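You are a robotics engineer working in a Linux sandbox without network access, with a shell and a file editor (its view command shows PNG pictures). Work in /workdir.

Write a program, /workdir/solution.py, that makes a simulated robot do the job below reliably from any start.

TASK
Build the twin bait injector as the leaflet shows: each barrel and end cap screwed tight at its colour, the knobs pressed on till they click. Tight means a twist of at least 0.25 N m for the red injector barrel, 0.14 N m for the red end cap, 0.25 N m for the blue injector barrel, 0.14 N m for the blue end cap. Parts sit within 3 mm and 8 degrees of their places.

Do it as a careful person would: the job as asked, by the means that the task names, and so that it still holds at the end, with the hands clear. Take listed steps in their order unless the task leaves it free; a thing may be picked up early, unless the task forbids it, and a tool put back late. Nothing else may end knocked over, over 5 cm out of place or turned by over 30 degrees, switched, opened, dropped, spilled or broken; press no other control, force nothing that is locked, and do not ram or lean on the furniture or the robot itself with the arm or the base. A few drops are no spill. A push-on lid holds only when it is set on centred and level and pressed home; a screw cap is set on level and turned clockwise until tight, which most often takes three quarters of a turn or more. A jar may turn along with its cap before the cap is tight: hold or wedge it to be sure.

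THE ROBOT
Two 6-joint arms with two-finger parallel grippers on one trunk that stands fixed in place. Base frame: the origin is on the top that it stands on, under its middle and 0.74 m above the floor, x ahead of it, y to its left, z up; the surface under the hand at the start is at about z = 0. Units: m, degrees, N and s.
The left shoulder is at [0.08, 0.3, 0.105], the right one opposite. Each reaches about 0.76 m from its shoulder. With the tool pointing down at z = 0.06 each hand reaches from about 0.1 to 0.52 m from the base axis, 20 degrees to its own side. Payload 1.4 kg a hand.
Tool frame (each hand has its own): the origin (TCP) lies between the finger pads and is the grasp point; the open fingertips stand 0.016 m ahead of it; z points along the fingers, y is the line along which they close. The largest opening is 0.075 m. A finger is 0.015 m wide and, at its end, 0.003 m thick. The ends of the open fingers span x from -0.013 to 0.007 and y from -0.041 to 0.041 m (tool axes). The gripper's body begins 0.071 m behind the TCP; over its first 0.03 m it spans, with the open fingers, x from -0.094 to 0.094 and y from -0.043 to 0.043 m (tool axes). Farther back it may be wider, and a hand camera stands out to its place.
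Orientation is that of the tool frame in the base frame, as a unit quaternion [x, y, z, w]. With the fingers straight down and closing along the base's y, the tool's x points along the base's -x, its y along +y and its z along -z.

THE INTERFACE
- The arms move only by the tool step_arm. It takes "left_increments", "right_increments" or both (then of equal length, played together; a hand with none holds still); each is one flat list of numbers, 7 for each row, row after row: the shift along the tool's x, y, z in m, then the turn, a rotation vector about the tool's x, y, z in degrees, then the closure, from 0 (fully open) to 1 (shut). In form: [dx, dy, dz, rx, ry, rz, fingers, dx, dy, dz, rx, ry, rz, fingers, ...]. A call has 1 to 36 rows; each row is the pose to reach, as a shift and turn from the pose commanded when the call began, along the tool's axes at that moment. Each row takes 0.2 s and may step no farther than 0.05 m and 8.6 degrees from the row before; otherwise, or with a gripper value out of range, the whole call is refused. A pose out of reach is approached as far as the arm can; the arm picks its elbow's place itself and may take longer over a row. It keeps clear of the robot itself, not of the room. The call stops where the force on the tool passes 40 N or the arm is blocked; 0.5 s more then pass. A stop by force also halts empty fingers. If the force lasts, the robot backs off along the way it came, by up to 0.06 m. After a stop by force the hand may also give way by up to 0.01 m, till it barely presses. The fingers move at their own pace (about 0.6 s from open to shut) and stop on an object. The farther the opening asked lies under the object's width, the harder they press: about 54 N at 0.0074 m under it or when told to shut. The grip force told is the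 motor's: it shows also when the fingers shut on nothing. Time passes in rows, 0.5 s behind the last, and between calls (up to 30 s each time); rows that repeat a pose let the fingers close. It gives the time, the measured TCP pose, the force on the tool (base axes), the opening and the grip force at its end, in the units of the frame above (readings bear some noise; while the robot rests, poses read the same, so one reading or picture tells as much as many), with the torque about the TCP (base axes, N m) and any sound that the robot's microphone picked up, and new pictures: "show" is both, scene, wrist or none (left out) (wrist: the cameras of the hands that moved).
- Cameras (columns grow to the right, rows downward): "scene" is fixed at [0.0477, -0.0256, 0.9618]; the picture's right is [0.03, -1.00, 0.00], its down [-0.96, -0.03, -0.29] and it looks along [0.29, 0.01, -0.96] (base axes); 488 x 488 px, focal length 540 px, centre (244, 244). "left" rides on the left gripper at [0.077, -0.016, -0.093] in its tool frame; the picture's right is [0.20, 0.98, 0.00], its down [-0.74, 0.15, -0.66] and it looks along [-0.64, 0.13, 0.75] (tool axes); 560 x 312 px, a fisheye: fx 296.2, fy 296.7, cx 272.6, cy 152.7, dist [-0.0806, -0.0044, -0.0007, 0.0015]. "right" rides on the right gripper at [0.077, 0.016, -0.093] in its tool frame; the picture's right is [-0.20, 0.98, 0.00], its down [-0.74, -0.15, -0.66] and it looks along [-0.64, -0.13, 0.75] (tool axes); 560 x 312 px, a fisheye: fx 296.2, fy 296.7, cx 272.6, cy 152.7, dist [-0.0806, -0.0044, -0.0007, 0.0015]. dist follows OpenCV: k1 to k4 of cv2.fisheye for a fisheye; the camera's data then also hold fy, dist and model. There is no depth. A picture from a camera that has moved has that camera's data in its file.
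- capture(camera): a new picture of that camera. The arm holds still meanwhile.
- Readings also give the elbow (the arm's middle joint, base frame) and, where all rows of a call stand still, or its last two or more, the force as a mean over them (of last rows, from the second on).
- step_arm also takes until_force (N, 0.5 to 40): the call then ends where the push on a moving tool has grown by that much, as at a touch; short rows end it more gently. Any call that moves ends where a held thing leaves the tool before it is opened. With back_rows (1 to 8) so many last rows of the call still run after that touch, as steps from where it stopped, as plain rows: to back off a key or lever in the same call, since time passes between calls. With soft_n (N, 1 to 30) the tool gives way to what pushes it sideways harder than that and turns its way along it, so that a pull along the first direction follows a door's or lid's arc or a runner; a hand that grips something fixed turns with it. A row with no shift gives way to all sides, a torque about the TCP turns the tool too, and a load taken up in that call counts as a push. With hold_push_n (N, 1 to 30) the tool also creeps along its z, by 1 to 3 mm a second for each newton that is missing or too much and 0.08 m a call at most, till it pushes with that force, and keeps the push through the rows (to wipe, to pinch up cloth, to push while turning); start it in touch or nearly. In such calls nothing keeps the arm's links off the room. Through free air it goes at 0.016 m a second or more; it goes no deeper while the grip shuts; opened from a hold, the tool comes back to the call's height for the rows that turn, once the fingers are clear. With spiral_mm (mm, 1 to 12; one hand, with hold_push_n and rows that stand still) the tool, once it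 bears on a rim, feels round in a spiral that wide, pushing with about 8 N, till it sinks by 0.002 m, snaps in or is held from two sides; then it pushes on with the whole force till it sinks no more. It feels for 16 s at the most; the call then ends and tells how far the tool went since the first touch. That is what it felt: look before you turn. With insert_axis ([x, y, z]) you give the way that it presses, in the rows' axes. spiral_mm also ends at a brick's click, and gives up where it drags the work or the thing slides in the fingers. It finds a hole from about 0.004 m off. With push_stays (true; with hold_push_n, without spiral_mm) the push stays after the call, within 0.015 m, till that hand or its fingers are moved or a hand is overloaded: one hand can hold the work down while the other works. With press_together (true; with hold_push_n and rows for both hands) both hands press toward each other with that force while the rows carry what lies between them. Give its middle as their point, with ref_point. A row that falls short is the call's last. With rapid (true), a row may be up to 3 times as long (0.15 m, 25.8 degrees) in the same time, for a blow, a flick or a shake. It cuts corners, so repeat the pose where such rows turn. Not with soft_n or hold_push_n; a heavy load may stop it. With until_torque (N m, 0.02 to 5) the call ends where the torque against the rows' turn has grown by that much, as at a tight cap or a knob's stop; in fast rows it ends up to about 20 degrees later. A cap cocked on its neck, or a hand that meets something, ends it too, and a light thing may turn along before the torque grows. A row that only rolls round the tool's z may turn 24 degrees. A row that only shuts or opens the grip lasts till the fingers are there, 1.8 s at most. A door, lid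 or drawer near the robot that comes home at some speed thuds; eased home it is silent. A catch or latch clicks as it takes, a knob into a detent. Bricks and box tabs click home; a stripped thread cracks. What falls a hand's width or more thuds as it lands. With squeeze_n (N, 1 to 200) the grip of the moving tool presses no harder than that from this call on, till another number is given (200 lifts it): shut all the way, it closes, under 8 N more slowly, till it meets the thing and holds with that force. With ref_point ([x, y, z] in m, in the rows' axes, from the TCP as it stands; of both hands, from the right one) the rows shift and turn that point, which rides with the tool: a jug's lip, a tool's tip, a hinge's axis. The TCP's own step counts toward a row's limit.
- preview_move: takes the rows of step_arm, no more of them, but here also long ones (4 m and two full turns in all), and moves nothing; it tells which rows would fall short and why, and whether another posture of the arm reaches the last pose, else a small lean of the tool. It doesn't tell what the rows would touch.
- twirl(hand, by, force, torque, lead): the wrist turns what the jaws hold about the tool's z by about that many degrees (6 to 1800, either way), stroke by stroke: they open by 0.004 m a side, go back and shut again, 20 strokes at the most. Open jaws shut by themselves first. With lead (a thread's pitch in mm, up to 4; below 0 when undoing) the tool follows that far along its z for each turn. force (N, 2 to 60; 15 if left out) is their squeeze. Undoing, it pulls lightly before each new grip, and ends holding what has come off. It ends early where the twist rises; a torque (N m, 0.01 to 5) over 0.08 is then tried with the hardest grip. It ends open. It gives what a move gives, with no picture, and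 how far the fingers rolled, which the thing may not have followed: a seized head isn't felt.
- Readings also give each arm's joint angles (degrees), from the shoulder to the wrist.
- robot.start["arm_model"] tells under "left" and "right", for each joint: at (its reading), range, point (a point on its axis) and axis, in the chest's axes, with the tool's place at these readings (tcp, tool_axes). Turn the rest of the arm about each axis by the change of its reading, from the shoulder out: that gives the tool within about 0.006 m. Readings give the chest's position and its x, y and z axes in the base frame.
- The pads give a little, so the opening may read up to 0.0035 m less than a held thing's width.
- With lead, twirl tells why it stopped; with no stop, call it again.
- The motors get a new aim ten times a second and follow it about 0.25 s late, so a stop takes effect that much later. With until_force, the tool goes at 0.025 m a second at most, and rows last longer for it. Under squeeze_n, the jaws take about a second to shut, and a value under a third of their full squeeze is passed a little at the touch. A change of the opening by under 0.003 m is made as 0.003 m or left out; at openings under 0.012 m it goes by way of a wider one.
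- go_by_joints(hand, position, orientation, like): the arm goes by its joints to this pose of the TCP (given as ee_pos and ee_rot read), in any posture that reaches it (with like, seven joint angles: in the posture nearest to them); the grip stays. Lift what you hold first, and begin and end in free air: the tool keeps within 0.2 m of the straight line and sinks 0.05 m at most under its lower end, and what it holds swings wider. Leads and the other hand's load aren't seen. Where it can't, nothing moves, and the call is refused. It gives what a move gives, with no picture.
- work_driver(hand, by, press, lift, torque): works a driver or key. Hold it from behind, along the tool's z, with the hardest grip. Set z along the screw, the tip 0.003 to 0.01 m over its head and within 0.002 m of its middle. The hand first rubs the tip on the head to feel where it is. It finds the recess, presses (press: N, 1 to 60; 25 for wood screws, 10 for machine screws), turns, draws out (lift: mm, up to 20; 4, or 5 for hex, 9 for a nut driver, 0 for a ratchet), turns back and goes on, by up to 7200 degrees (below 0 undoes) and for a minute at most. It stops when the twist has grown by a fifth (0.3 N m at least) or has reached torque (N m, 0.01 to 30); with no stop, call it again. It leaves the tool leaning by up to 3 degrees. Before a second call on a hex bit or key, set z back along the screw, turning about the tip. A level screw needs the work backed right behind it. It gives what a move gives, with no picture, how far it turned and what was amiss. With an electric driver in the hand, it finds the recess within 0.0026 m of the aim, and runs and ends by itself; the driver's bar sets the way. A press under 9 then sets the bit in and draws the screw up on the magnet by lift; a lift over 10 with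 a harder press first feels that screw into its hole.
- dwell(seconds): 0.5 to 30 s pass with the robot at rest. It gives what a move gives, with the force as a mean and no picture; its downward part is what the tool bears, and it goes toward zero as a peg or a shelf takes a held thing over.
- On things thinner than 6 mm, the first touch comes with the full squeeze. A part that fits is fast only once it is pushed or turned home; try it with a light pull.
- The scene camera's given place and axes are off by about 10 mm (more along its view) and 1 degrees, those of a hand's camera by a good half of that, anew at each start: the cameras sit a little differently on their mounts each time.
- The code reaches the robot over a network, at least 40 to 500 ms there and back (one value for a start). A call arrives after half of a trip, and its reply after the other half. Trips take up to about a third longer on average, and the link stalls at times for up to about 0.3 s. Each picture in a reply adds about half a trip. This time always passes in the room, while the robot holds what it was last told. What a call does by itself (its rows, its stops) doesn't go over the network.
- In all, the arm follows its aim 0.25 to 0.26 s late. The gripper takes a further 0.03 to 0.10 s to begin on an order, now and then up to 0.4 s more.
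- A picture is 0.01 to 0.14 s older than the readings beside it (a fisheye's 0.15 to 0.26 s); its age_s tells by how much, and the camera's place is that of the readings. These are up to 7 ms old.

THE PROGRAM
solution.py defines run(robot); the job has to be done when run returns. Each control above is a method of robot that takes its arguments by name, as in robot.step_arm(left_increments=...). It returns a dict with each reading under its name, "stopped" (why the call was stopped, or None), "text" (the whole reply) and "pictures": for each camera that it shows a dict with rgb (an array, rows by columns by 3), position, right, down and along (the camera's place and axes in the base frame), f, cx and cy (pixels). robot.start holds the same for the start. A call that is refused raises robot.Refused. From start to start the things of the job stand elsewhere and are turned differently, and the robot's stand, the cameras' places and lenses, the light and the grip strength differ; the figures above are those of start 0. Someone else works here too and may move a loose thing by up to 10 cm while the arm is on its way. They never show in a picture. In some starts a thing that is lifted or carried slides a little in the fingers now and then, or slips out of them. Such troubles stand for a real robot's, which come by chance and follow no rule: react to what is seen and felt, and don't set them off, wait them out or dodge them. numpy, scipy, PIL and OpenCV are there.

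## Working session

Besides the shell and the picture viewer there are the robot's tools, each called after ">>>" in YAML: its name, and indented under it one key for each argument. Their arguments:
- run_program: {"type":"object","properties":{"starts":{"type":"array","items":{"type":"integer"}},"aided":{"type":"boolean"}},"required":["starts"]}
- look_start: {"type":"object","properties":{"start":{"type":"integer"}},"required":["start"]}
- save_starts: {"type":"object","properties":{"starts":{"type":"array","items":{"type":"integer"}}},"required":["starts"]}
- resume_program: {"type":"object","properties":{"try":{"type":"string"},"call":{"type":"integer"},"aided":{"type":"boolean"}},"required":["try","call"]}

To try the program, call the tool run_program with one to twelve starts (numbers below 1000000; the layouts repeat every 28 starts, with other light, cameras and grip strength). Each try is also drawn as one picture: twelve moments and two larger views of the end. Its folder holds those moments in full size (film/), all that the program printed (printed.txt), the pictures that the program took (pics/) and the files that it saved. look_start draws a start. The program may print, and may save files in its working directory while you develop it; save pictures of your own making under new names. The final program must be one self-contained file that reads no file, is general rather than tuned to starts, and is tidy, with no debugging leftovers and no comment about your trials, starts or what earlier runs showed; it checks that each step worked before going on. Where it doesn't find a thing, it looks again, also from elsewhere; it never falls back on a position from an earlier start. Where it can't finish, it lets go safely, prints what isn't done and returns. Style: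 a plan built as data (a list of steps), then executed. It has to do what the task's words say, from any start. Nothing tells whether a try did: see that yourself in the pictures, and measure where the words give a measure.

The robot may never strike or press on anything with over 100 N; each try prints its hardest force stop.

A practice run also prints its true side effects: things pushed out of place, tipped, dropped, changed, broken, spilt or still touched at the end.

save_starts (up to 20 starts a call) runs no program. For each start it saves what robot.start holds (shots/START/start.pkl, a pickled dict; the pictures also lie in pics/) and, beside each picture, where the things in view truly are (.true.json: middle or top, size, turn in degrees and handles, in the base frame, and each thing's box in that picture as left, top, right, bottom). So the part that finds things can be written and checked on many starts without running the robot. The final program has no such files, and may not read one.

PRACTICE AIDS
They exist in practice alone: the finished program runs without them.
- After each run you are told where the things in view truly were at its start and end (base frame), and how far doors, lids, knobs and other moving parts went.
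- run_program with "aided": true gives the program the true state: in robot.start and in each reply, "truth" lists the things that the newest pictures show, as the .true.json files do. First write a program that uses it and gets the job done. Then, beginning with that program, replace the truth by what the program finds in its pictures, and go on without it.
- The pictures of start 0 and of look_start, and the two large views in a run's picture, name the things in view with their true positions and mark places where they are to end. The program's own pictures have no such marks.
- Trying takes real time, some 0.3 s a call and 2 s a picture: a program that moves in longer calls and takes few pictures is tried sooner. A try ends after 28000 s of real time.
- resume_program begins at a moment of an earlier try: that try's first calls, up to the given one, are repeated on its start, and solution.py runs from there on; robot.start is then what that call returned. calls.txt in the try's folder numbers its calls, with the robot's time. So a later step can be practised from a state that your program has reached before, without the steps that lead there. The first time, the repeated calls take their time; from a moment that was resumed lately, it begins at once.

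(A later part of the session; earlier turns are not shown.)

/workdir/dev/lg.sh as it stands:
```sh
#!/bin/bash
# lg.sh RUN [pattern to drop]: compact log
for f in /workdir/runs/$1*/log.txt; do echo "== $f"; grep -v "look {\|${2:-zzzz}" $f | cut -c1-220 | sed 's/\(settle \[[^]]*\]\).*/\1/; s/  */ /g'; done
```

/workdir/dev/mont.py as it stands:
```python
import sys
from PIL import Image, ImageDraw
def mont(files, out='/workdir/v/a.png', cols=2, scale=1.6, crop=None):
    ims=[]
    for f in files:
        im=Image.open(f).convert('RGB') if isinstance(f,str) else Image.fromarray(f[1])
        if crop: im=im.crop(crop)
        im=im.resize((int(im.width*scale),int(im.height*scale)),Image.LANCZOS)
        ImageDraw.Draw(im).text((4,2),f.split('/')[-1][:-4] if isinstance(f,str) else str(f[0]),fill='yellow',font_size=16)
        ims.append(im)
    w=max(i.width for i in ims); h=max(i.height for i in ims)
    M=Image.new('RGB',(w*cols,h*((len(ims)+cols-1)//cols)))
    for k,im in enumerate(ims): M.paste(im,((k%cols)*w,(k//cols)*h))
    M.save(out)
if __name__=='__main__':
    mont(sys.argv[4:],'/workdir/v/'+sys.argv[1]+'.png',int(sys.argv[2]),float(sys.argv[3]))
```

```bash
cd /workdir; dev/lg.sh 074_start162 "guides\|settle" | sed -n '1,400p' | awk '$1>250' | cut -c1-150 | head -190
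```

```text
== /workdir/runs/074_start162/log.txt
 251 581 79 held 0.79 [ 0.2 -0.28 -0.04 -0.01 -0.53 0. ]
 259 598 80 inspect ring at blue 2 0.83 0 [ 278.14 -231.71 20.82] 0.19 27.19
 259 598 81 make room link 0.43
 263 607 82 reconsider right 0.73 0.86 True [ 1.17 0.37 1.07 -0.13 -0.04 -0.25]
 263 607 82 inspect link 2 0.61 0 [ 216.46 -201.28 21.28] 0.35 128.9
 265 614 84 take link 0.91 [-0. -0. -0.32] [-2.53 -1.07 -1.28]
 269 624 84 gripped 19.4 23.6 19.8 [ 1. 0. 0.87 0.46 0. -180. ]
 271 626 84 held 0.72 [ 0.38 0.07 -1.16 0.05 0.21 0.1 ]
 274 632 85 held 0.74 [-0.34 0.79 1.11 0.31 0.14 -0.06]
 282 650 86 inspect ring at blue 2 0.81 0 [ 278.07 -230.01 19.49] 1.69 22.5
 282 650 87 make room knob at blue 0.39
 286 658 89 inspect knob at blue 2 0.86 0.73 [ 326.38 -173.46 10.85] 1.63 14.36
 288 666 91 inspect knob at blue 3 0.88 0.65 [ 327.35 -173.6 10.41] 1.32 23.93
 290 673 93 take knob at blue 0.53 [ 0. -0. 0.] [ 0.44 0.52 -0.17]
 294 683 93 gripped 22.8 26.1 24 [-1.32 0. -0.83 0. 0.18 0. ]
 296 686 95 held 0.58 [-0.1 -0.31 0.48 0.32 0.61 -0. ]
 299 696 95 held 0.83 [ 1.08 -0.12 1.07 0.21 -0.18 0. ]
 307 717 97 inspect ring at blue 2 0.85 0 [ 278.55 -230.24 19.77] 1.33 25.12
 307 717 98 TROUBLE fit ring at blue NoWay('no grip was found for the ring at blue') 
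 350 798 108 seek red cap 0.67 [382.96 270.85 9.4 ]
 350 798 110 seek rod at red 0.66 [443.72 247.89 14.46]
 350 798 112 seek blue barrel 0.59 [ 460.66 -206.39 26.74]
 350 798 116 seek brace 0.06 [ 265.09 -414.98 7.36]
 350 798 117 seek link 0.84 [ 265.97 -381.18 1.2 ]
 350 798 118 STEP fit ring at blue
 354 825 119 inspect ring at blue 2 0.86 0 [ 278.08 -230.7 19.86] 1.12 26.04
 354 825 119 make room rod at blue 0.47
 358 835 120 inspect rod at blue 2 0.67 0.15 [ 316.08 -443.63 -3.06] 1.2 -16.04
 360 842 123 take rod at blue 0.79 [-0. -0. -0.] [-0.63 0.49 -0.43]
 363 850 123 gripped 10.9 25.1 11.8 [-0.7 0. -0.19 0. 0.04 0. ]
 365 853 123 held 0.74 [ 0.54 -0.25 -0.51 -0.11 0.18 0. ]
 368 858 123 held 0.69 [ 1.05 0.03 -0.45 0.08 0.14 0.01]
 376 878 125 inspect ring at blue 2 0.83 0 [ 278.31 -230.34 19.93] 1.22 32.38
 376 878 125 TROUBLE fit ring at blue NoWay('no grip was found for the ring at blue') 
 419 959 134 seek brace 0.0 None
 419 959 134 STEP fit ring at blue
 423 975 135 inspect ring at blue 2 0.85 0 [ 278.54 -231.21 19.49] 0.82 51.15
 423 975 136 make room rod at blue 0.43
 427 984 137 inspect rod at blue 2 0.7 0.27 [ 320.51 -466.03 -2.53] 1.04 -13.71
 429 989 138 take rod at blue 0.7 [ 0. -0. 0.] [-0.95 3.19 -0.61]
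 432 997 138 gripped 10.9 24.6 11.8 [-0.92 0. -0.64 0. 0.11 0. ]
 434 1000 139 held 0.77 [ 2.61 -0.55 -1.87 -0.4 -0.21 0. ]
 437 1004 139 held 0.81 [-0.24 -0.55 -0.64 -0.03 0.53 0.01]
 445 1025 140 inspect ring at blue 2 0.85 0 [ 278.49 -231.16 20.28] 0.81 43.89
 445 1025 141 TROUBLE fit ring at blue NoWay('no grip was found for the ring at blue') 
 488 1106 149 seek brace 0.0 None
 488 1106 150 STEP fit ring at blue
 492 1122 151 inspect ring at blue 2 0.81 0 [ 278.08 -231.4 20.09] 1.16 43.07
 492 1122 152 make room rod at blue 0.42
 496 1132 153 inspect rod at blue 2 0.61 0.15 [ 323.21 -461.68 -0.77] 1.04 1.8
 498 1140 155 take rod at blue 0.63 [-0. -0. -0.] [-1.56 1.63 -0.47]
 501 1148 155 gripped 10.9 24.4 11.8 [-1.21 0. -0.6 0. 0.32 0. ]
 503 1151 156 held 0.8 [ 1.46 -0.01 -1.18 0. -0.36 0.01]
 506 1155 156 held 0.84 [-0.63 -0.77 -0.34 -0.01 0.58 -0. ]
 514 1175 157 inspect ring at blue 2 0.83 0 [ 277.96 -231.48 20.42] 0.96 49.11
 514 1175 158 TROUBLE fit ring at blue NoWay('no grip was found for the ring at blue') 
 557 1257 165 seek brace 0.12 [ 282.26 -414.62 0.64]
 557 1257 165 STEP fit ring at blue
 561 1273 166 inspect ring at blue 2 0.79 0 [ 277.52 -231.49 20.15] 0.97 47.45
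 561 1273 167 plan ring at blue right 3.95 True [208.53 63.12 58.2 ] [ 0.5 13.63 21.63 0. -178.46 -23.49]
 563 1277 167 take ring at blue 0.73 [ 0. -0. 0.] [-1.35 -1.17 0.45]
 570 1294 167 gripped 6.1 10.9 6.6 [ 0. 0. 0. 0. 0. -130.01]
 573 1298 168 held 0.62 [-2.26 0.58 0.32 -7.91 4.86 0.78]
 578 1313 172 held 0.67 [ 1.95 -1.58 1.62 -1.05 -1.09 0.16]
 582 1318 172 held 0.65 [ 0.46 -0.53 0.75 0.35 0.01 -0.05]
 589 1336 172 worked 4.1 0.1
 593 1340 172 check ring at blue 0.75 [-0.92 -0.13 0.59 -1.6 -1.78 0.02] 
 594 1346 173 CHECKPOINT 594 fit ring at blue 268
 594 1346 173 STEP fit red barrel
 599 1360 174 inspect red barrel 2 0.68 0.47 [516.95 226.74 22.3 ] 93.83 48.62
 599 1360 177 plan red barrel left -9.98 False [303.95 67.95 19.72] [ 51.31 0. 1.56 0. -85. 0. ]
 601 1368 177 take red barrel 0.59 [-0.09 0.04 -0.44] [ 0.06 0.22 -0.26]
 607 1385 177 gripped 31.6 28.9 32.7 [ 0.47 0. -0.48 0. -0.08 0. ]
 609 1388 178 held 0.49 [-2.01 -0.28 -1.5 -0.22 0.67 0.01]
 612 1394 178 held 0.53 [ 1.06 0.18 0.08 0.34 -1.53 0. ]
 620 1410 180 inspect red barrel 2 0.8 0.59 [304.33 71.92 22.53] 94.5 45.34
 620 1410 181 plan red barrel left -7.73 False [418. 134. 0.5] [ 50.56 0. 40.5 -0. -120. -0. ]
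 622 1416 182 take red barrel 0.79 [-0.06 0.03 -0.24] [-0.7 -0.3 -1.15]
 626 1426 182 gripped 31.6 29.5 32.7 [-0.44 0. -0.48 0. 0. 0. ]
 628 1429 182 held 0.8 [ 0.98 -0.46 -0.49 0.01 -0.13 0.02]
 631 1435 182 held 0.73 [-0.05 0.49 0.73 0.14 0.09 0.02]
 639 1453 183 inspect red barrel 2 0.71 0.48 [418.19 134.74 -0.49] 0.37 168.42
 639 1453 185 plan red barrel left 0.71 True [206.85 -5.55 40.6 ] [ 0.5 0. 37.7 0. 180. 0. ]
 641 1460 185 take red barrel 0.89 [-0. -0. -0.] [-0.6 -0.5 -0.49]
 644 1468 185 gripped 37.6 30.2 38.4 [ 0.81 0. -0.73 0. -0.04 0. ]
 646 1471 185 held 0.7 [ 0.63 -0.44 0.4 0.22 -1.18 0.04]
 651 1482 187 held 0.62 [-1.34 0.59 0.14 0.09 0.22 0.03]
 658 1496 188 held 0.63 [0.07 0.03 0.03 0.1 0.09 0.01]
 666 1520 188 dipped 11 -5.21 [ 0.13 -0.53 0.03 -0.77 1. -0.19]
 667 1522 188 lowered 2.38 [ 0.09 -0.43 0. 0.11 -0.23 -0.1 ]
 671 1527 189 check red barrel 0.7 [-0.14 -0.55 4.5 -0.43 0.12 -0. ] 
 672 1533 189 CHECKPOINT 672 fit red barrel 268
 672 1533 189 STEP screw red barrel
 673 1537 189 screw red barrel right -114.0 123.0 0.0
 684 1571 190 stroke True 121.77 235.77 [ 0.02 0.81 2.25 -0.19 -0.12 -0. ]
 692 1598 190 stroke True 121.0 470.77 [-0.45 0.45 1.46 -0.28 -0.57 -0. ]
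 699 1618 190 stroke True 121.49 706.25 [-1.1 0.76 2.43 -0.25 -0.28 -0. ]
 707 1645 191 stroke True 121.06 941.31 [-0.54 0.81 2.31 -0.4 -0.28 -0. ]
 715 1668 191 stroke False 22.26 1077.57 [-0.93 0.06 0.99 -0.19 -0.63 -0. ]
 721 1674 191 tighten 1.2 0.98 0.23 [-0.17, 0.14, 0.23] 
 722 1676 191 tighten 1.8 1.54 0.46 [-0.01, 0.11, 0.38] 
 723 1677 191 tighten 2.4 1.71 1.44 [0.01, 0.13, 0.42] 
 724 1678 191 tighten 2.4 1.9 2.11 [0.04, 0.12, 0.45] 
 729 1683 191 check red barrel 0.8 [ 0.15 -0.4 -0.16 0.15 -0.35 -0.05] 
 729 1683 191 CHECKPOINT 729 screw red barrel 268
 729 1683 191 STEP fit blue barrel
 733 1692 193 inspect blue barrel 2 0.64 0.43 [ 459.61 -205.69 31.41] 91.56 -147.25
 733 1692 194 plan blue barrel right -6.26 False [330. -34. 0.5] [-52.36 0. 50.35 0. 130. 0. ]
 735 1698 194 take blue barrel 0.67 [ 0.71 -1.01 -1.94] [ 1.22 -0.4 -0.03]
 738 1705 194 gripped 32.3 29.4 32.7 [ 1.03 0. -0.65 0. -0.09 0. ]
 740 1708 195 held 0.79 [-0.72 0.07 0.06 -0.62 -0.54 -0.02]
 743 1714 196 held 0.6 [-1.39 -1.93 -0.28 -1.08 1.47 -0.08]
 751 1733 197 reconsider right 0.73 0.85 True [-0.08 1.48 0.47 0.01 -0.17 -0.52]
 751 1733 198 inspect blue barrel 2 0.72 0.34 [329.78 -36.3 -0.93] 0.32 27.11
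 751 1733 199 plan blue barrel right -0.74 True [208.33 62.96 40.6 ] [ 0.5 0. 37.7 0. 180. 0. ]
 753 1741 199 take blue barrel 0.85 [-0. 0. 0.] [ 1.93 1.39 -1.07]
 756 1751 199 (retrack) [-0. -0.22 0.71 -0.49 0. 0. ]
 759 1756 200 gripped 38.2 28.7 38.4 [-0.95 0. -0.42 0. 0.35 0. ]
 761 1759 200 held 0.66 [-0.44 -0.76 0.08 -0.39 -0.76 -0.03]
 764 1766 200 reconsider right 0.74 0.99 True [ 0.17 0.6 1.11 -0.01 -0.07 0.12]
 767 1776 204 held 0.68 [-0.11 1.76 -0.26 0.24 0.13 -0. ]
 774 1790 207 held 0.6 [-0.04 -0.42 0.34 -0.03 -0.17 -0.03]
 777 1800 207 dipped 11 -4.61 [-0.45 -0.84 0.01 -0.22 0.34 -0.49]
 778 1802 207 lowered 3.19 [-0.41 -0.67 -0.01 0.2 0.02 -0.32]
 782 1808 207 check blue barrel 0.71 [-0.12 -0.19 5.52 0.02 -0.08 0. ] 
 783 1814 208 CHECKPOINT 783 fit blue barrel 268
 783 1814 208 STEP screw blue barrel
 784 1820 208 screw blue barrel left -123.0 117.0 0.0
 793 1843 209 stroke True 115.03 238.03 [-0.96 0.79 1.4 -0.28 -0.29 -0. ]
 800 1863 209 stroke True 114.89 475.92 [-0.86 0.65 1.8 -0.24 -0.02 -0. ]
 807 1884 210 stroke True 114.87 713.78 [-1.18 0.66 1.95 -0.28 -0.35 -0. ]
 816 1913 210 stroke True 114.96 951.74 [-0.91 0.5 1.67 -0.09 -0.22 -0. ]
 823 1932 210 stroke False -7.94 1066.81 [ 0.39 0.36 1.26 -0.2 0.46 0. ]
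 830 1941 210 tighten 1.2 0.89 0.44 [0.06, 0.01, 0.17] 
 831 1943 210 tighten 1.8 0.98 1.84 [0.11, -0.02, 0.22] 
 832 1944 210 tighten 2.4 1.22 3.85 [0.05, -0.02, 0.27] 
 833 1945 210 tighten 2.4 1.34 5.66 [0.1, 0.01, 0.31] 
 834 1946 210 tighten 2.4 1.52 7.2 [0.2, 0.12, 0.37] 
 835 1947 210 tighten 2.4 1.76 8.32 [-0.03, -0.15, 0.39] 
 836 1949 210 tighten 2.4 1.94 9.18 [-0.06, 0.04, 0.43] 
 841 1954 211 check blue barrel 0.88 [-0.5 -0.26 0.23 -0.41 0.44 0.04] 
 841 1954 211 CHECKPOINT 841 screw blue barrel 268
 841 1954 211 STEP fit brace
 880 2029 221 seek brace 0.05 [ 287.92 -407.13 1.19]
 880 2029 227 seek brace 0.05 [ 287.92 -407.13 1.19]
 918 2115 233 seek rod at blue 0.8 [ 322.59 -457.2 -1.91]
 918 2115 238 seek brace 0.04 [ 288.91 -407.4 4.39]
 918 2115 243 seek brace 0.04 [ 288.91 -407.4 4.39]
 956 2200 247 seek blue cap 0.67 [ 355.19 -324. -0.21]
 956 2200 250 seek brace 0.12 [ 275.56 -405.22 4.25]
 956 2200 253 seek brace 0.12 [ 275.56 -405.22 4.25]
 994 2280 263 seek brace 0.14 [ 278.73 -405.71 2.65]
 994 2280 269 seek brace 0.14 [ 278.73 -405.71 2.65]
1032 2365 275 seek brace 0.07 [ 271.62 -406.55 4.39]
1032 2365 279 seek brace 0.07 [ 271.62 -406.55 4.39]
1070 2445 285 seek brace 0.05 [ 291.85 -406.89 5.05]
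1070 2445 285 TROUBLE fit brace Failure('the brace was not found') 
1110 2523 291 seek brace 0.19 [ 279.11 -406.77 0.67]
1110 2523 291 STEP fit brace
1148 2598 301 seek brace 0.04 [ 265.09 -407.2 3.38]
1148 2598 308 seek brace 0.04 [ 265.09 -407.2 3.38]
1186 2685 313 seek brace 0.07 [ 273.11 -407.08 4.32]
1186 2685 317 seek brace 0.07 [ 273.11 -407.08 4.32]
1224 2764 326 seek brace 0.04 [ 270.86 -408.37 3.55]
1224 2764 330 seek brace 0.04 [ 270.86 -408.37 3.55]
1262 2846 336 seek brace 0.1 [ 276.32 -406.33 -0.78]
1262 2846 340 seek brace 0.1 [ 276.32 -406.33 -0.78]
1300 2925 347 seek brace 0.1 [ 275.39 -406.55 -0.76]
1300 2925 351 seek brace 0.1 [ 275.39 -406.55 -0.76]
1338 3006 360 seek brace 0.05 [ 281.77 -407.8 -0.63]
1338 3006 360 TROUBLE fit brace Failure('the brace was not found') 
1378 3086 370 seek brace 0.12 [ 287.78 -406.71 1.02]
1378 3086 370 STEP fit brace
1416 3166 376 seek brace 0.04 [ 296.7 -427.1 4.68]
1416 3166 379 seek brace 0.04 [ 296.7 -427.1 4.68]
1454 3245 386 seek brace 0.07 [ 275.54 -407. -1.08]
1454 3245 390 seek brace 0.07 [ 275.54 -407. -1.08]
1492 3325 397 seek brace 0.08 [ 291.66 -406.97 -0.67]
1492 3325 400 seek brace 0.08 [ 291.66 -406.97 -0.67]
1530 3405 407 seek brace 0.07 [ 275.56 -406.34 -1.53]
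1530 3405 412 seek brace 0.07 [ 275.56 -406.34 -1.53]
1568 3486 417 seek brace 0.05 [ 284.67 -406.69 -2.83]
1568 3486 420 seek brace 0.05 [ 284.67 -406.69 -2.83]
1606 3564 426 seek brace 0.11 [ 279.72 -406.52 -1.38]
1606 3564 426 TROUBLE fit brace Failure('the brace was not found') 
1646 3640 431 seek brace 0.0 None
1646 3640 431 STEP fit brace
1684 3716 439 seek brace 0.08 [ 275.13 -406.6 -1.97]
1684 3716 442 seek brace 0.08 [ 275.13 -406.6 -1.97]
```

```bash
cd /workdir; cat src/h_parts.py
```

```text
# ---------------------------------------------------------------- the parts


class Kind:
    """What parts of one sort share: their shape, their tilt when lying, and how far their colour can be trusted."""

    def __init__(self, name, shape, lying=None, round=True, symmetric=False, matt=1.0):
        self.name, self.shape, self.round, self.symmetric, self.matt = name, shape, round, symmetric, matt
        self.rests = np.array([0, 180] + ([lying] if lying else []))
        self.skin = skin(shape.solids, 4.0)
        self.height = shape.corners[:, 2].max()
        core = thinned((shape.points - 0.9 * shape.outward)[norm(shape.one - shape.two) > 0], shape.radius / (3 if round else 7))
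        self.core = core[shape.distance(core) > -2]
        self.rim = thinned(shape.corners, 5.0)

    def flipped(self, pose):
        return pose @ shift(z=self.height) @ rx(180)

    def tidy(self, pose):
        """The same pose with a round part's y axis level, and a symmetric part's top up."""
        if self.symmetric and pose[2, 2] < 0:
            pose = self.flipped(pose)
        if self.round:
            pose = shift(*pose[:3, 3]) @ rz(heading(pose[:3, 2])) @ ry(angle_between(pose[:3, 2], UP))
        return pose

    def levelled(self, pose):
        """The pose made exactly upright or upside down, if it nearly is."""
        if abs(pose[2, 2]) < 0.997:
            return pose
        return about(apply(pose, self.shape.centre), turning(pose[:3, 2], np.sign(pose[2, 2]) * UP)) @ pose

    def motion(self, before, after):
        """The least motion that takes the part from one pose to another that it looks the same in."""
        spin = turning(before[:3, 2], after[:3, 2]) if self.round else after @ inv(before)
        middles = [apply(pose, self.shape.centre) for pose in (before, after)]
        return frame(spin[:3, :3], middles[1]) @ shift(*-middles[0])


KINDS = {
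    "insert": Kind("insert", INSERT, 68), "ring": Kind("ring", RING, symmetric=True), "rod": Kind("rod", ROD, 94, matt=0.4),
    "knob": Kind("knob", KNOB, 90), "brace": Kind("brace", BRACE, round=False, symmetric=True),
    "link": Kind("link", LINK, 90, round=False, symmetric=True, matt=0.4),
    **{f"{colour} barrel": Kind("barrel", barrel_shape(colour), 94) for colour in ("red", "blue")},
    **{f"{colour} cap": Kind("cap", cap_shape(colour)) for colour in ("red", "blue")}}


def shots_of(point, shots, most):
    """The shots that show a point best."""
    showing = [shot for shot in shots if sample(shot.mask, shot.pixels(point)[None])[0] > 0.5]
    return sorted(showing, key=lambda shot: norm(shot.camera[:3, 3] - point))[:most]


def coverage(kind, poses, shots):
    """How much of the part, at each of the poses, falls on its colour; what is hidden counts half."""
    points, total = apply(poses, kind.core).astype(np.float32), 0.0
    for shot in shots:
        uv = shot.pixels(points)
        total = total + np.mean(sample(shot.mask, uv) * (sample(shot.layer(kind.shape.colour), uv) - 0.5), -1)
    return 0.5 + total / len(shots)


def spill(kind, pose, shots):
    """How much of the rim just outside the part has its colour too."""
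    coloured = area = 0.0
    for shot in shots:
        inside = shot.silhouette([(kind.shape, pose)])
        rim = (cv2.dilate(inside, np.ones((9, 9))) - cv2.dilate(inside, np.ones((3, 3)))) * (shot.mask > 0)
        coloured, area = coloured + np.sum(rim * shot.layer(kind.shape.colour)) / 255, area + rim.sum()
    return coloured / (area + 1)


def hole_votes(kind, pose, shots, end, around):
    """Votes for a small hole in the top (end 1) or the bottom (end -1), and none in the other end."""
    for height, facing in ((0, -1), (kind.height, 1)):
        for shot in shots:
            if facing * pose[:3, 2] @ unit(shot.camera[:3, 3] - pose[:3, 3]) > 0.35:
                middle, face = (np.median(shot.colours(shot.pixels(apply(pose, circle(r, height)))), 0) for r in (1.2, around))
                yield end * facing * (2 * ramp(norm(middle - face) / (norm(face) + 1e-6), 0.15, 0.45) - 1)


def collar_votes(kind, pose, shots):
    """Votes for a barrel's collar being nearer to its bottom than to its top."""
    for shot in shots:
        across = unit(np.cross(UP, apply(inv(pose), shot.camera[:3, 3])))
        for side in (17.9, -17.9):
            uv = shot.pixels(apply(pose, side * across + np.array([[31, 33, 35], [54, 52, 50]])[..., None] * UP))
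            lower, upper = sample(shot.layer(kind.shape.colour), uv).mean(1)
            yield (lower - upper) * sample(shot.mask, uv).min()


def right_way_up(kind, pose, shots):
    """The evidence, from -1 to 1, that the part's ends are not the other way round."""
    if kind.name == "barrel":
        return np.clip(sum(collar_votes(kind, pose, shots)), -1, 1)
    holes = {"knob": (-1, 5.6), "cap": (1, 12)}
    return np.clip(sum(hole_votes(kind, pose, shots, *holes[kind.name])), -1, 1) if kind.name in holes else 0.0


def gap_below(kind, poses, ground):
    points = apply(poses, kind.rim)
    return np.min(points[..., 2] - ground.height(points), -1)


def guess_poses(kind, place, shots, ground):
    """Resting poses near a place in which the part covers its colour best, the likeliest first."""
    random, centre, size = np.random.default_rng(0), kind.shape.centre, kind.shape.radius
    if kind.round:
        turns = [ry(0), ry(180)] * 2 + [rz(yaw + tilt) @ ry(tilt) for yaw in range(0, 360, 60) for tilt in (50, 80, 100)]
    else:
        turns = [rz(yaw) @ rx(roll) for roll in (0, 0, 90) for yaw in range(0, 180, 20)]
    poses = shift(*place) @ np.array(turns)
    poses[:, 2, 3] -= gap_below(kind, poses @ shift(*-centre), ground)
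    for scale in np.geomspace(1, 0.08, 14):
        steps = random.normal(size=(len(poses), 9, 6)) * scale * [*[3 + size / 5] * 3, *[12 if kind.round else 4] * 2, 12]
        steps[:, 0], steps[:, 1:5, 3:], steps[:2, :, 3:] = 0, 0, 0
        tries = poses[:, None] @ twist(steps)
        tries[:, 3:7, 2, 3] -= gap_below(kind, tries[:, 3:7] @ shift(*-centre), ground)
        scores = coverage(kind, tries @ shift(*-centre), shots)
        scores -= 0.01 * np.maximum(np.abs(gap_below(kind, tries @ shift(*-centre), ground)) - 1.5, 0)
        poses, best = tries[np.arange(len(tries)), scores.argmax(1)], scores.max(1)
    return [(best[k], poses[k] @ shift(*-centre)) for k in np.argsort(-best)]


def identify(kind, place, shots, others, ground, known=()):
    """The poses that a part near a place may have, each with its merit, the best first."""
    guesses, starts, axis = guess_poses(kind, place, shots, ground), [], 2 if kind.round else 0
    for score, pose in sorted(guesses, key=lambda guess: abs(guess[1][2, 2]) < 0.9999):
        if score > guesses[0][0] - 0.06 and all(abs(pose[:3, axis] @ other[:3, axis]) < 0.92 for other in starts):
            starts.append(pose)
    fits = [fit_pose(kind.shape, pose, shots, others, (3, 3, 3, 15, 15, 15), (5, 4, 3, 2, 1.5)) for pose in [*known, *starts]]
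    if not kind.symmetric:
        fits += [fit_pose(kind.shape, kind.flipped(pose), shots, others, (3, 3, 3, 12, 12, 12), (4, 3, 2, 1.5))
                 for pose, _ in sorted(fits, key=lambda fit: -fit[1])[:5]]
    merits = [share * (1.05 - 0.55 * kind.matt) + kind.matt * (coverage(kind, pose, shots) - 0.5 - spill(kind, pose, shots) / 4)
              - 0.01 * max(abs(gap_below(kind, pose, ground)) - 2, 0) + 0.08 * right_way_up(kind, pose, shots)
              - 0.05 * ramp(np.abs(angle_between(pose[:3, 2], UP) - kind.rests).min(), 4, 12) for pose, share in fits]
    return [(merits[k], kind.tidy(fits[k][0])) for k in np.argsort(merits)[::-1]]


def seek_part(kind, shots, others, ground, trust):
    """The best fit of a part at the places that have most of its colour, weighed by the trust in each place."""
    blur = kind.shape.radius / 2.5 / CELL
    tint = trust * np.max([cv2.GaussianBlur(floor_map(shots, kind.shape.colour, z), (0, 0), blur) for z in (10, 22, 33)], 0)
    best, least = (0.0, None), max(0.3 * tint.max(), 0.05)
    for _ in range(5):
        if tint.max() < least or best[0] > 0.6:
            break
        cell = np.unravel_index(tint.argmax(), tint.shape)
        place = np.append(GRID[cell], 18)
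        tint[norm(GRID - place[:2]) < kind.shape.radius + 8] = 0
        showing = shots_of(place, shots, 4)
        if showing:
            merit, pose = identify(kind, place, showing, others, ground)[0]
            best = max(best, (merit * trust[cell], pose), key=lambda fit: fit[0])
    return best


class Part:
    """One part of the injector: where it lies, and its seat in the block's frame.

    Its guides are groups of parts that show where that seat is, the surest group first.
    It has been brought from when it is taken to its seat until it is set down on the table again.
    """

    def __init__(self, name, kind, side, seat, home=None, guides=()):
        self.name, self.kind, self.side, self.seat, self.home = name, KINDS[kind], side, seat, home
        self.guides = guides
        self.pose = self.fitted = None
        self.handled, self.brought, self.missed_at = False, False, []

    @property
    def centre(self):
        return apply(self.pose, self.kind.shape.centre)


def parts_list():
    parts = []
    for colour, side in (("red", "left"), ("blue", "right")):
        x, inner = -BOSS_X * SIDES[side], 38 * SIDES[side]
        parts += [Part(f"{colour} barrel", f"{colour} barrel", side, shift(x, 0, 37.6)),
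                  Part(f"{colour} cap", f"{colour} cap", side, shift(x, 0, 113.4), guides=[[f"rod at {colour}"], [f"{colour} barrel"]]),
                  Part(f"ring at {colour}", "ring", side, shift(x, 0, BODY_TOP), shift(-inner, -35, 21)),
                  Part(f"rod at {colour}", "rod", side, shift(x, 0, 57.2), shift(inner, 88, BOARD_TOP), [[f"{colour} barrel"]])]
    parts += [Part("brace", "brace", "left", shift(z=79.8), shift(0, -92, 20), [["red barrel", "blue barrel"]]),
              Part("link", "link", "right", shift(z=149.2), shift(0, -92, 20), [["rod at red", "rod at blue"], ["red cap", "blue cap"]])]
    for colour, side in (("red", "left"), ("blue", "right")):
        x = -BOSS_X * SIDES[side]
        parts += [Part(f"insert at {colour}", "insert", side, shift(x, 0, 37.8)),
                  Part(f"knob at {colour}", "knob", side, shift(x, 0, 157.2), guides=[[f"rod at {colour}"], [f"{colour} cap", "link"]])]
    return {part.name: part for part in parts}
```

```bash
cd /workdir; cat dev/off.py; cat dev/crop.py; ls runs/074_start162 | head -30; ls runs/074_start162/pics | wc -l; ls runs/074_start162/pics | head -3; head -c 1500 runs/074_start162/printed.txt
```

```text
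import sys,glob,pickle,time; sys.path.insert(0,'/workdir/dev')
for _f in sorted(glob.glob('/workdir/src/[a-y]_*.py')): exec(compile(open(_f).read(),_f,'exec'))
from mont import mont
np.set_printoptions(precision=2,suppress=True,linewidth=200)
def overlay(shot,items,s=2,crop=None,others=[]):
    im=cv2.resize(np.clip(shot.raw*shot.gains,0,255).astype(np.uint8),None,fx=s,fy=s,interpolation=cv2.INTER_CUBIC); U=[]
    fing=[(a,inv(shot.camera)@b) for a,b in fingers_at(shot.tool,shot.opening)+others]
    for k,(shape,pose) in enumerate(items):
        view=inv(shot.camera)@pose; ch,ol=shot.visible_edges(shape,view,fing); uv=shot.project(apply(view,shape.points[ch])); U.append(uv)
        for (u,v),o in zip(uv,ol): cv2.circle(im,(int(((u+.5)*s-.5)*8),int(((v+.5)*s-.5)*8)),7,(255,0,255) if o else (0,255,255),-1,cv2.LINE_AA,3)
    if crop:
        c=(shot.pixels(apply(items[0][1],items[0][0].centre))*s).astype(int); im=np.pad(im,((crop,crop),(crop,crop),(0,0))); c=np.clip(c,0,[560*s,312*s]).astype(int); im=im[c[1]:c[1]+2*crop,c[0]:c[0]+2*crop]
    return np.ascontiguousarray(im)
def ray(s,u,v):
    p=(np.array([u,v],float)-s.middle)/s.focal; r=norm(p); a=r
    k1,k2,k3,k4=s.distortion
    for i in range(20): q=a*a; a=r/(1+q*(k1+q*(k2+q*(k3+q*k4))))
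    return s.camera[:3,:3]@np.r_[np.sin(a)*p/r,np.cos(a)]
def hit(s,u,v,z=0):
    d=ray(s,u,v); o=s.camera[:3,3]; return o+d*(z-o[2])/d[2]
def tri(*obs):
    A=0;b=0
    for s,u,v in obs: d=ray(s,u,v); P=np.eye(3)-np.outer(d,d); A=A+P; b=b+P@s.camera[:3,3]
    return np.linalg.solve(A,b)
def load(run,want=None):
    D=pickle.load(open(glob.glob('/workdir/runs/%s*'%run)[0]+'/shots.pkl','rb') if not run.startswith('/') else open(run+'/shots.pkl','rb')); S=[]
    P=sorted((f for f in glob.glob(glob.glob('/workdir/runs/%s*'%run)[0]+'/pics/*.png') if 'scene' not in f),key=lambda f:int(f.split('/')[-1].split('_')[0]))[-len(D['shots']):]
    for d,f in zip(D['shots'],P):
        if want is not None and not want(d['n']): continue
        if 'raw' not in d: d['raw']=cv2.imread(f)[...,::-1]; assert d['name'] in f.split('/')[-1]
        s=Shot.__new__(Shot); s.__dict__.update(d); s.mask=None; s.raw=np.ascontiguousarray(s.raw); s.gains=np.ones(3) if s.gains is None else s.gains; s.layers={}; s.shares={}; S.append(s)
    cal=Calibration(); cal.state,cal.covariance,cal.known=D['cal']
    return cal,S,D
def bench_from(run):
    _,S,D=load(run); b=Bench.__new__(Bench); b.calibration=Calibration(); b.parts=parts_list(); b.arms={}; b.fixed=[(MAST,np.eye(4))]; b.clutter=np.zeros(EXTENT,np.float32)
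    for s in S:
        if s.tag=='park': b.calibration.fit_fingers(s)
    b.overview=[s for s in S if s.tag=='survey']
    for s in b.overview: s.settle(*b.calibration.place(s,b.calibration.state))
    b.understand(b.overview); return b,S,D
def use(n): t=open('/workdir/dev/%s.py'%n).read(); exec(t[:t.rindex('\nif __name')].replace("exec(open('/workdir/dev/off.py').read())",''),globals())
class _R: pass
def bench_ck(run, n, start=24):
    D=pickle.load(open(glob.glob('/workdir/runs/%s*/ck_%d.pkl'%(run,n))[0],'rb')); r=_R(); r.start=pickle.load(open('/workdir/shots/%d/start.pkl'%start,'rb')); B=Builder(r); b=B.bench; c=b.calibration
    c.state,c.covariance,c.known=D['cal']; b.fixed=[(MAST,np.eye(4)),(LEAFLET,D['fixed'])]; b.clutter=D['clutter'].astype(np.float32)
    if b.clutter.shape!=tuple(EXTENT): b.clutter=np.kron(b.clutter,np.ones((CELL,CELL),np.float32))
    for k,d in D['parts'].items(): d.pop('guides',0); b.parts[k].__dict__.update(d)
    for k,d in D['arms'].items(): b.arms[k].__dict__.update(d); b.arms[k].held=b.parts[d['held']] if d['held'] else None
    return B,b
log=print
# crop.py run n1,n2,.. x y z [half] [zoom]: crops of these shots about a base-frame point
exec(open('/workdir/dev/off.py').read())
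ns=[int(v) for v in sys.argv[2].split(',')]; cal,S,D=load(sys.argv[1],lambda n:n in ns); P=np.array(sys.argv[3:6],float); h=int(sys.argv[6]) if len(sys.argv)>6 else 55; z=float(sys.argv[7]) if len(sys.argv)>7 else 3; ims=[]
for s in S:
    if s.n in ns:
        im=np.pad(np.clip(s.raw*s.gains,0,255).astype(np.uint8),((h,h),(h,h),(0,0))); c=np.clip(s.pixels(P).astype(int),0,[559,311])
        im=np.ascontiguousarray(cv2.resize(im[c[1]:c[1]+2*h,c[0]:c[0]+2*h],None,fx=z,fy=z,interpolation=cv2.INTER_CUBIC)); cv2.putText(im,'%d %s'%(s.n,s.name[0]),(5,18),0,.6,(255,255,0),2); ims.append(im)
k=min(len(ims),4); ims+=[ims[0]*0]*(-len(ims)%k)
cv2.imwrite('/workdir/v/a.png',np.vstack([np.hstack(ims[i:i+k]) for i in range(0,len(ims),k)])[...,::-1])
calls.txt
ck_114.pkl
ck_149.pkl
ck_210.pkl
ck_50.pkl
ck_594.pkl
ck_63.pkl
ck_672.pkl
ck_729.pkl
ck_76.pkl
ck_783.pkl
ck_841.pkl
film
film.png
log.txt
pics
printed.txt
shots.pkl
solution.py
1580
000_left.json
000_left.png
000_right.json
fit ring at blue: no grip was found for the ring at blue
fit ring at blue: no grip was found for the ring at blue
fit ring at blue: no grip was found for the ring at blue
fit ring at blue: no grip was found for the ring at blue
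fit brace: the brace was not found
fit brace: the brace was not found
fit brace: the brace was not found
fit brace: the brace was not found
```

```bash
cd /workdir; cat src/c_vision.py src/e_find.py
```

```text
# ---------------------------------------------------------------- pictures

MOUNTS = {name: frame(np.array([[0.2029 * side, -0.7385, -0.6430], [0.9792, 0.1530 * side, 0.1333 * side],
                                [0.0, -0.6567, 0.7542]]), (77.5, -16.05 * side, -93.9))
          for name, side in SIDES.items()}
TABLE_GREEN = np.array([0.308, 0.378, 0.314])


def ramp(value, zero, one):
    return np.clip((value - zero) / (one - zero), 0, 1)


def sample(image, uv, smooth=cv2.INTER_LINEAR):
    """The image's values at these pixel positions; an image of bytes stands for shares from 0 to 1."""
    flat = np.asarray(uv, np.float32).reshape(-1, 2)
    padded = np.zeros((-(-len(flat) // 1024) * 1024 or 1024, 2), np.float32)
    padded[:len(flat)] = flat
    values = cv2.remap(image, padded.reshape(-1, 1024, 2), None, smooth, borderMode=cv2.BORDER_REPLICATE)
    values = values.reshape((-1,) + image.shape[2:])[:len(flat)].reshape(uv.shape[:-1] + image.shape[2:])
    return values / np.float32(255) if image.dtype == np.uint8 else values


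def table_cast(rgb):
    """The gains that give the table its usual green, or None if little of it shows."""
    pixels = rgb[::4, ::4].reshape(-1, 3).astype(float)
    share = pixels / (pixels.sum(1, keepdims=True) + 1)
    table = (share[:, 1] - share[:, [0, 2]].mean(1) > 0.05) & (share[:, 2] > 0.25) & (pixels[:, 1] > 60)
    return TABLE_GREEN / np.median(share[table], 0) if table.mean() > 0.15 else None


class Shot:
    """A hand camera's picture, with the state of the arm that took it."""

    def __init__(self, picture, name, q, aim, opening, gains):
        self.name, self.opening, self.raw, self.gains = name, opening, np.array(picture["rgb"], np.uint8), gains
        self.focal, self.middle = np.array([picture["f"], picture["fy"]]), np.array([picture["cx"], picture["cy"]])
        self.distortion = np.array(picture["dist"], float)
        self.q, self.strain = q, aim - q
        self.tool = self.camera = self.mask = None
        self.layers, self.shares = {}, {}

    def settle(self, tool, camera):
        self.tool, self.camera = tool, camera

    def shows(self, landmark):
        return self.shares.get(landmark, 0) > 0.55

    @property
    def askew(self):
        """Whether landmarks are in sight and none of them fits well."""
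        return max(self.shares.values(), default=1) < 0.68

    def colours(self, uv):
        return sample(self.raw.astype(np.float32), uv, cv2.INTER_CUBIC) * self.gains

    def every_pixel(self):
        return np.moveaxis(np.indices(self.raw.shape[:2], np.float32)[::-1], 0, -1)

    def project(self, points):
        """Pixel positions of points given in the camera's frame."""
        off_axis = np.hypot(points[..., 0], points[..., 1]) + 1e-9
        angle = np.minimum(np.arctan2(off_axis, points[..., 2]), 1.5)
        square = angle * angle
        k1, k2, k3, k4 = self.distortion
        scale = angle * (1 + square * (k1 + square * (k2 + square * (k3 + square * k4)))) / off_axis
        return points[..., :2] * scale[..., None] * self.focal + self.middle

    def pixels(self, points):
        return self.project(apply(inv(self.camera), points))

    def footprints(self):
        """Where the ray of each pixel meets the table's plane; far off for those that do not."""
        angles = np.linspace(0, 1.5, 60)
        radii = (self.project(np.column_stack([np.sin(angles), 0 * angles, np.cos(angles)])) - self.middle) / self.focal
        offsets = (self.every_pixel() - self.middle) / self.focal
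        angle = np.interp(norm(offsets), radii[:, 0], angles)
        rays = np.dstack([unit(offsets) * np.sin(angle)[..., None], np.cos(angle)]) @ self.camera[:3, :3].T
        return self.camera[:3, 3] + rays * self.camera[2, 3] / np.maximum(-rays[..., 2:], 0.01)

    def in_frame(self, uv):
        """Clear of the picture's border, its dark corners and the gripper's body."""
        return (uv[..., 1] > 3) & (uv[..., 1] < 268) & (norm(uv - self.middle) < 268)

    def layer(self, name):
        """How much each pixel looks like this colour."""
        if name not in self.layers:
            self.layers[name] = (255 * self.likeness(name)).round().astype(np.uint8)
        return self.layers[name]

    def silhouette(self, things):
        image = np.zeros(self.raw.shape[:2], np.uint8)
        for shape, pose in things:
            corners = apply(pose, shape.triangles.reshape(-1, 3)).reshape(-1, 3, 1, 3)
            shares = np.arange(0, 1, 0.125 if shape.radius > 45 else 1)[:, None]
            outlines = self.pixels((corners + (np.roll(corners, -1, 1) - corners) * shares).reshape(len(corners), -1, 3))
            for outline in outlines[self.in_frame(outlines).any(1)].round().astype(np.int32):
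                cv2.fillPoly(image, [outline], 1)
        return image

    def without(self, mask, things):
        """The mask with the things blanked out."""
        return cv2.erode((mask * (1 - self.silhouette(things))).astype(np.uint8), np.ones((5, 5)))

    def ignore(self, things=()):
        """Leaves the fingers and these things out of the search for colours."""
        if "clear" not in self.layers:
            self.layers["clear"] = self.without(255 * self.in_frame(self.every_pixel()), fingers_at(self.tool, self.opening))
        self.mask = self.without(self.layers["clear"], things) if things else self.layers["clear"]

    def likeness(self, name):
        rgb = cv2.GaussianBlur((self.raw * self.gains).astype(np.float32), (0, 0), 0.7)
        hue, saturation, value = cv2.split(cv2.cvtColor(rgb + 2, cv2.COLOR_RGB2HSV))

        def near(wanted, width, soft):
            return ramp(np.abs(wrap(hue - wanted)), width + soft, width)

        if name == "table":
            return near(135, 32, 14) * ramp(saturation, 0.11, 0.19)
        if name == "off table":
            return 1 - self.likeness("table")
        if name == "wood":
            return near(34, 12, 14) * ramp(saturation, 0.22, 0.34) * ramp(saturation, 0.76, 0.66)
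        if name == "brass":
            return np.max([near(52, 13, 5) * ramp(saturation, 0.52, 0.64), near(35, 8, 4) * ramp(saturation, 0.74, 0.82),
                           near(55, 9, 5) * ramp(saturation, 0.25, 0.4) * ramp(value, 170, 210)], 0)
        if name == "orange":
            return near(18, 5, 5) * ramp(saturation, 0.52, 0.66)
        if name == "red":
            return near(358, 9, 7) * ramp(saturation, 0.3, 0.55)
        if name == "blue":
            return near(228, 14, 7) * ramp(saturation, 0.3, 0.55)
        if name == "red patch":
            return near(357, 14, 12) * ramp(saturation, 0.25, 0.5)
        if name == "blue patch":
            return near(220, 16, 14) * ramp(saturation, 0.25, 0.5)
        if name == "paper":
            return ramp(saturation, 0.26, 0.18) * ramp(value, 70, 100)
        plain = ramp(saturation, 0.24, 0.13)
        if name in ("black", "dark"):
            brightest = 80 if name == "black" else 110
            matt = np.maximum(plain * ramp(value, brightest + 25, brightest),
                              near(35, 30, 30) * ramp(saturation, 0.65, 0.55) * ramp(value, 62, 45))
            sheen = plain * ramp(value, 175, 150) * cv2.morphologyEx(matt, cv2.MORPH_CLOSE, np.ones((29, 29)))
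            return np.maximum(matt, sheen * (name == "black"))
        greenish = near(135, 32, 14) * ramp(saturation, 0.08, 0.15)
        return plain * ramp(value, 55, 85) * (1 - greenish * (name == "pale"))

    def visible_edges(self, shape, view, others):
        """The shape's edge samples in sight, and which of them border on the background."""
        eye = inv(view)[:3, 3]
        sight = eye - shape.points
        one, two = np.sum(shape.one * sight, 1) > 0, np.sum(shape.two * sight, 1) > 0
        chosen = np.flatnonzero((one != two) | (one & two & shape.sharp))
        chosen = chosen[self.in_frame(self.project(apply(view, shape.points[chosen])))]
        chosen = chosen[~shape.hides(shape.points[chosen], eye, grow=-0.15)]
        for other, other_view in others:
            local = inv(other_view) @ view
            middle = apply(other_view, other.centre)
            rays = unit(apply(view, shape.points[chosen]))
            close = np.flatnonzero(norm(np.cross(rays, middle)) < other.radius + 2)
            if len(close) and other.distance(apply(local, eye)) > 1:
                hidden = other.hides(apply(local, shape.points[chosen[close]]), apply(local, eye), grow=0.8, start=0.012)
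                chosen = np.delete(chosen, close[hidden])
        outline = one[chosen] != two[chosen]
        beside = shape.points[chosen[outline]] + 1.0 * shape.outward[chosen[outline]]
        outline[outline] = ~shape.hides(beside, eye, start=-np.inf)
        return chosen, outline

    def edges(self, shape, view, reach, others):
        """Seeks the shape's edges within reach pixels of where the view (camera from shape) puts them.

        Gives how each sample moves across its edge with a twist of the shape, how far off its edge
        lies, and how many were sought. A long reach goes by colour, a short one by contrast.
        """
        chosen, outline = self.visible_edges(shape, view, others)
        colours = np.where(outline, shape.colour, shape.inside[chosen])
        if reach > 3:
            chosen, colours = chosen[colours != ""], colours[colours != ""]
        points = shape.points[chosen]
        uv = self.project(apply(view, points))
        moves = np.stack([self.project(apply(view, points + 0.01 * axis)) - uv for axis in np.eye(3)], 2) / 0.01
        tangent = unit(np.einsum("nij,nj->ni", moves, shape.tangents[chosen]))
        normal = tangent[:, ::-1] * [1, -1]
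        slope = np.einsum("ni,nij->nj", normal, moves)
        sign = np.where(np.sum(slope * shape.outward[chosen], 1) < 0, -1, 1)[:, None]
        normal, slope = normal * sign, slope * sign
        steps = np.arange(-reach - 1.5, reach + 1.6, 0.5)
        lines = (uv[:, None, None] + steps[:, None] * normal[:, None, None]
                 + np.array([-1, 0, 1])[:, None, None] * tangent[:, None, None])
        if reach > 3:
            profile = np.zeros(lines.shape[::2])
            for colour in set(colours):
                profile[colours == colour] = sample(self.layer(colour), lines[colours == colour]).mean(1)
            contrast = 40 * (profile[:, :-4] - profile[:, 4:])
            steps = steps[2:-2]
        else:
            profile = self.colours(lines).mean(1)
            contrast = norm(profile[:, 2:] - profile[:, :-2])
            steps = steps[1:-1]
        offset, strength = best_peaks(contrast, steps, reach)
        found = strength > 7
        rows = np.hstack([slope, np.radians(np.cross(points, slope))])
        return rows[found], offset[found], len(chosen)


def best_peaks(contrast, steps, reach):
    """The strongest peak of each profile, nearer ones preferred, to a fraction of a step."""
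    before, here, after = contrast[:, :-2], contrast[:, 1:-1], contrast[:, 2:]
    merit = ((here >= before) & (here > after)) * here * np.exp(-0.8 * (steps[1:-1] / reach) ** 2)
    row, best = np.arange(len(contrast)), merit.argmax(1)
    before, here, after = before[row, best], here[row, best], after[row, best]
    offset = steps[1:-1][best] + np.clip(0.25 * (before - after) / np.minimum(before - 2 * here + after, -1e-6), -0.5, 0.5)
    return offset, np.where(merit[row, best] > 0, here, 0)


def robust_step(groups, prior, away, reach):
    """The change of the unknowns that best fits groups of (rows, offsets), and the information on them.

    The prior is an information matrix; the unknowns now stand `away` from its mean.
    """
    step, information = np.zeros(len(prior)), prior
    for scale in (reach / 2, reach / 4, reach / 6 + 0.1, reach / 8 + 0.15):
        information, pull = prior.copy(), -prior @ away
        for rows, offsets in groups:
            weight = 1 / (1 + ((rows @ step - offsets) / scale) ** 2) / (1 + len(offsets) / 40)
            weight /= (0.25 + reach / 12) ** 2
            information += (rows.T * weight) @ rows
            pull += rows.T @ (weight * offsets)
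        step = np.linalg.solve(information, pull)
    return step, information


# ---------------------------------------------------------------- finding things

CORNER, EXTENT, CELL = np.array([-40, -740]), np.array([780, 1480]), 4
GRID = CORNER + (np.moveaxis(np.indices(EXTENT // CELL), 0, -1) + 0.5) * CELL


def floor_views(shots, colour, z):
    """For each shot, how well it sees each place at height z, and how much that looks like a colour."""
    points = np.dstack([GRID, np.full(GRID.shape[:2], z)])
    for shot in shots:
        uv, steepness = shot.pixels(points), np.maximum(unit(shot.camera[:3, 3] - points)[..., 2], 0).astype(np.float32) ** 3
        yield steepness * sample(shot.mask, uv), sample(shot.layer(colour), uv)


def floor_map(shots, colour, z):
    total, weights = 0.0, 1e-2
    for weight, likeness in floor_views(shots, colour, z):
        total, weights = total + weight * likeness, weights + weight
    return total / weights


def best_placement(shots, patches, allowed=True, yaws=range(0, 360, 6)):
    """Where a flat pattern of (colour, height, weight, outline, hole) fits best: score, x, y and yaw."""
    maps = {key: floor_map(shots, *key) for key in {patch[:2] for patch in patches}}
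    half = int(max(norm(outline[:, :2]).max() for _, _, _, outline, _ in patches) / CELL) + 2
    best = (-np.inf,)
    for yaw in yaws:
        score = 0.0
        for colour, z, weight, *outlines in patches:
            kernel = np.zeros((2 * half + 1,) * 2, np.float32)
            for outline, value in zip(outlines, (1, 0)):
                if outline is not None:
                    corners = (apply(rz(yaw), outline)[:, 1::-1] / CELL + half) * 16
                    cv2.fillConvexPoly(kernel, corners.round().astype(np.int32), value, shift=4)
            score = score + weight * cv2.filter2D(maps[colour, z], -1, kernel / kernel.sum())
        score = np.where(allowed, score, -np.inf)
        cell = np.unravel_index(score.argmax(), score.shape)
        best = max(best, (score[cell], *GRID[cell], yaw))
    return best


def seek_block(shots, allowed):
    base = rectangle(-80, 80, -50, 50, 0)
    return best_placement(shots, [
        ("grey", 33, 0.25, rectangle(-56, 56, -22, 22, 0), None),
        ("table", 10, -0.5, base, None),
        ("red patch", 10, 0.25, rectangle(-56, -30, -45, -32, 0), None),
        ("blue patch", 10, 0.25, rectangle(30, 56, -45, -32, 0), None),
        ("table", 10, 0.25, rectangle(-100, 100, -70, 70, 0), base * 1.1)], allowed)


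def seek_board(shots, allowed, side):
    top = rectangle(-75, 75, -117, 117, 0)
    return best_placement(shots, [
        ("wood", 10, 1.0, top, None),
        ("wood", 10, -1.0, rectangle(-95, 95, -137, 137, 0), top),
        ("orange", 22, 0.3, circle(22, 0, -38 * side, -35), None)], allowed & (GRID[..., 1] * side > 0))


def seek_leaflet(shots):
    patches = [("table", 10, 1.0, rectangle(-30, -5, -210, 210, 0), None)]
    for z in (10, 33, 90):
        depth = z * CARD[2, 0] / CARD[2, 2]
        face = rectangle(depth, depth + 12, -210, 210, 0)
        patches += [("table", z, -0.6, face, None), ("paper", z, 0.3, face, None),
                    ("table", z, 0.2, rectangle(depth, depth + 12, -235, 235, 0), face)]
    _, x, y, yaw = best_placement(shots, patches, (GRID[..., 0] > 330) & (np.abs(GRID[..., 1]) < 350), range(-45, 46, 3))
    return fit_pose(LEAFLET, shift(x, y) @ rz(yaw), shots, [], (10, 10, 1, 0.2, 0.2, 3), (16, 10, 6, 4))[0]


def seek_clutter(shots, things):
    """A height map of whatever else covers the table, and of the walls that may stand at its edges."""
    views = list(floor_views(shots, "table", 10))
    seen = np.max([weight > 0.05 for weight, _ in views], 0)
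    bare = np.max([(weight > 0.05) * likeness for weight, likeness in views], 0) > 0.6
    known = Obstacles(things, np.zeros(EXTENT, np.float32)).height(GRID, 11) > 0
    disc = cv2.getStructuringElement(cv2.MORPH_ELLIPSE, (15, 15))
    covered = cv2.morphologyEx((seen & ~bare & ~known).astype(np.uint8), cv2.MORPH_OPEN, disc)
    depth = cv2.distanceTransform(covered, cv2.DIST_L2, 5) * CELL
    heights = np.minimum(covered * 15 + 2.5 * depth, 105).astype(np.float32)
    rows, columns = (np.flatnonzero(bare.sum(axis) > 25) for axis in (1, 0))
    heights[rows[-1]:] = heights[:, :columns[0] + 1] = heights[:, columns[-1]:] = 900
    return np.kron(heights, np.ones((CELL, CELL), np.float32))


def fit_pose(shape, pose, shots, others, sigma, reaches, axes=np.eye(3), slack=0.5):
    """Fits a shape's edges to the shots; gives its pose and the share of its edges that was found.

    Sigma is the doubt about the given pose, along and about the axes; slack is that of the cameras' places.
    """
    pivot = frame(axes, apply(pose, shape.centre))
    doubts = np.concatenate([sigma, np.full(3 * len(shots), slack)])
    unknowns, prior = np.zeros(len(doubts)), np.diag(1 / doubts ** 2)
    seen_from = [(inv(shot.camera), others + fingers_at(shot.tool, shot.opening)) for shot in shots]
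    seen_from = [(view, [(other, view @ place) for other, place in near]) for view, near in seen_from]
    groups, sought = [], 0
    for reach in reaches:
        poses = pivot @ twist(unknowns[:6] + 1e-3 * np.vstack([np.zeros(6), np.eye(6)])) @ inv(pivot) @ pose
        change = untwist(inv(poses[0]) @ poses[1:]).T / 1e-3
        groups, sought = [], 0
        for k, (shot, (view, near)) in enumerate(zip(shots, seen_from)):
            own = slice(6 + 3 * k, 9 + 3 * k)
            found, offsets, count = shot.edges(shape, view @ shift(*unknowns[own]) @ poses[0], reach, near)
            rows = np.zeros((len(found), len(unknowns)))
            rows[:, :6], rows[:, own] = found @ change, found[:, :3] @ poses[0, :3, :3].T
            groups.append((rows, offsets))
            sought += count
        unknowns += robust_step(groups, prior, unknowns, reach)[0]
    share = sum(np.sum(np.abs(offsets) < 0.7) for _, offsets in groups) / max(sought, 12)
    return pivot @ twist(unknowns[:6]) @ inv(pivot) @ pose, share


def refit_pose(shape, pose, shots, others, sigma, axes=np.eye(3)):
    """Fits a shape that should be about where it was; only if that fails does it look farther, and from poses around."""
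    best = fit_pose(shape, pose, shots, others, sigma, (3, 3, 2, 1.5), axes, 0.15)
    if best[1] > 0.65:
        return best
    wide = np.multiply(sigma, 3)
    best = max([best] + [fit_pose(shape, pose, shots, others, wide, reaches, axes, 0.15)
                         for reaches in ((7, 5, 3, 2, 1.5), (18, 12, 8, 5, 3, 2, 1.5))], key=lambda fit: fit[1])
    if best[1] > 0.62:
        return best
    pivot = frame(axes, apply(pose, shape.centre))
    around = pivot @ twist(np.random.default_rng(0).uniform(-1.7, 1.7, (14, 6)) * wide) @ inv(pivot)
    starts = np.concatenate([around, shift(z=np.array([-32, -24, -16, -8, 8, 16]))]) @ pose
    far = max((fit_pose(shape, start, shots, others, wide, (7, 5, 3, 2, 1.5), axes, 0.15) for start in starts), key=lambda fit: fit[1])
    return far if far[1] > best[1] + 0.1 else best
```

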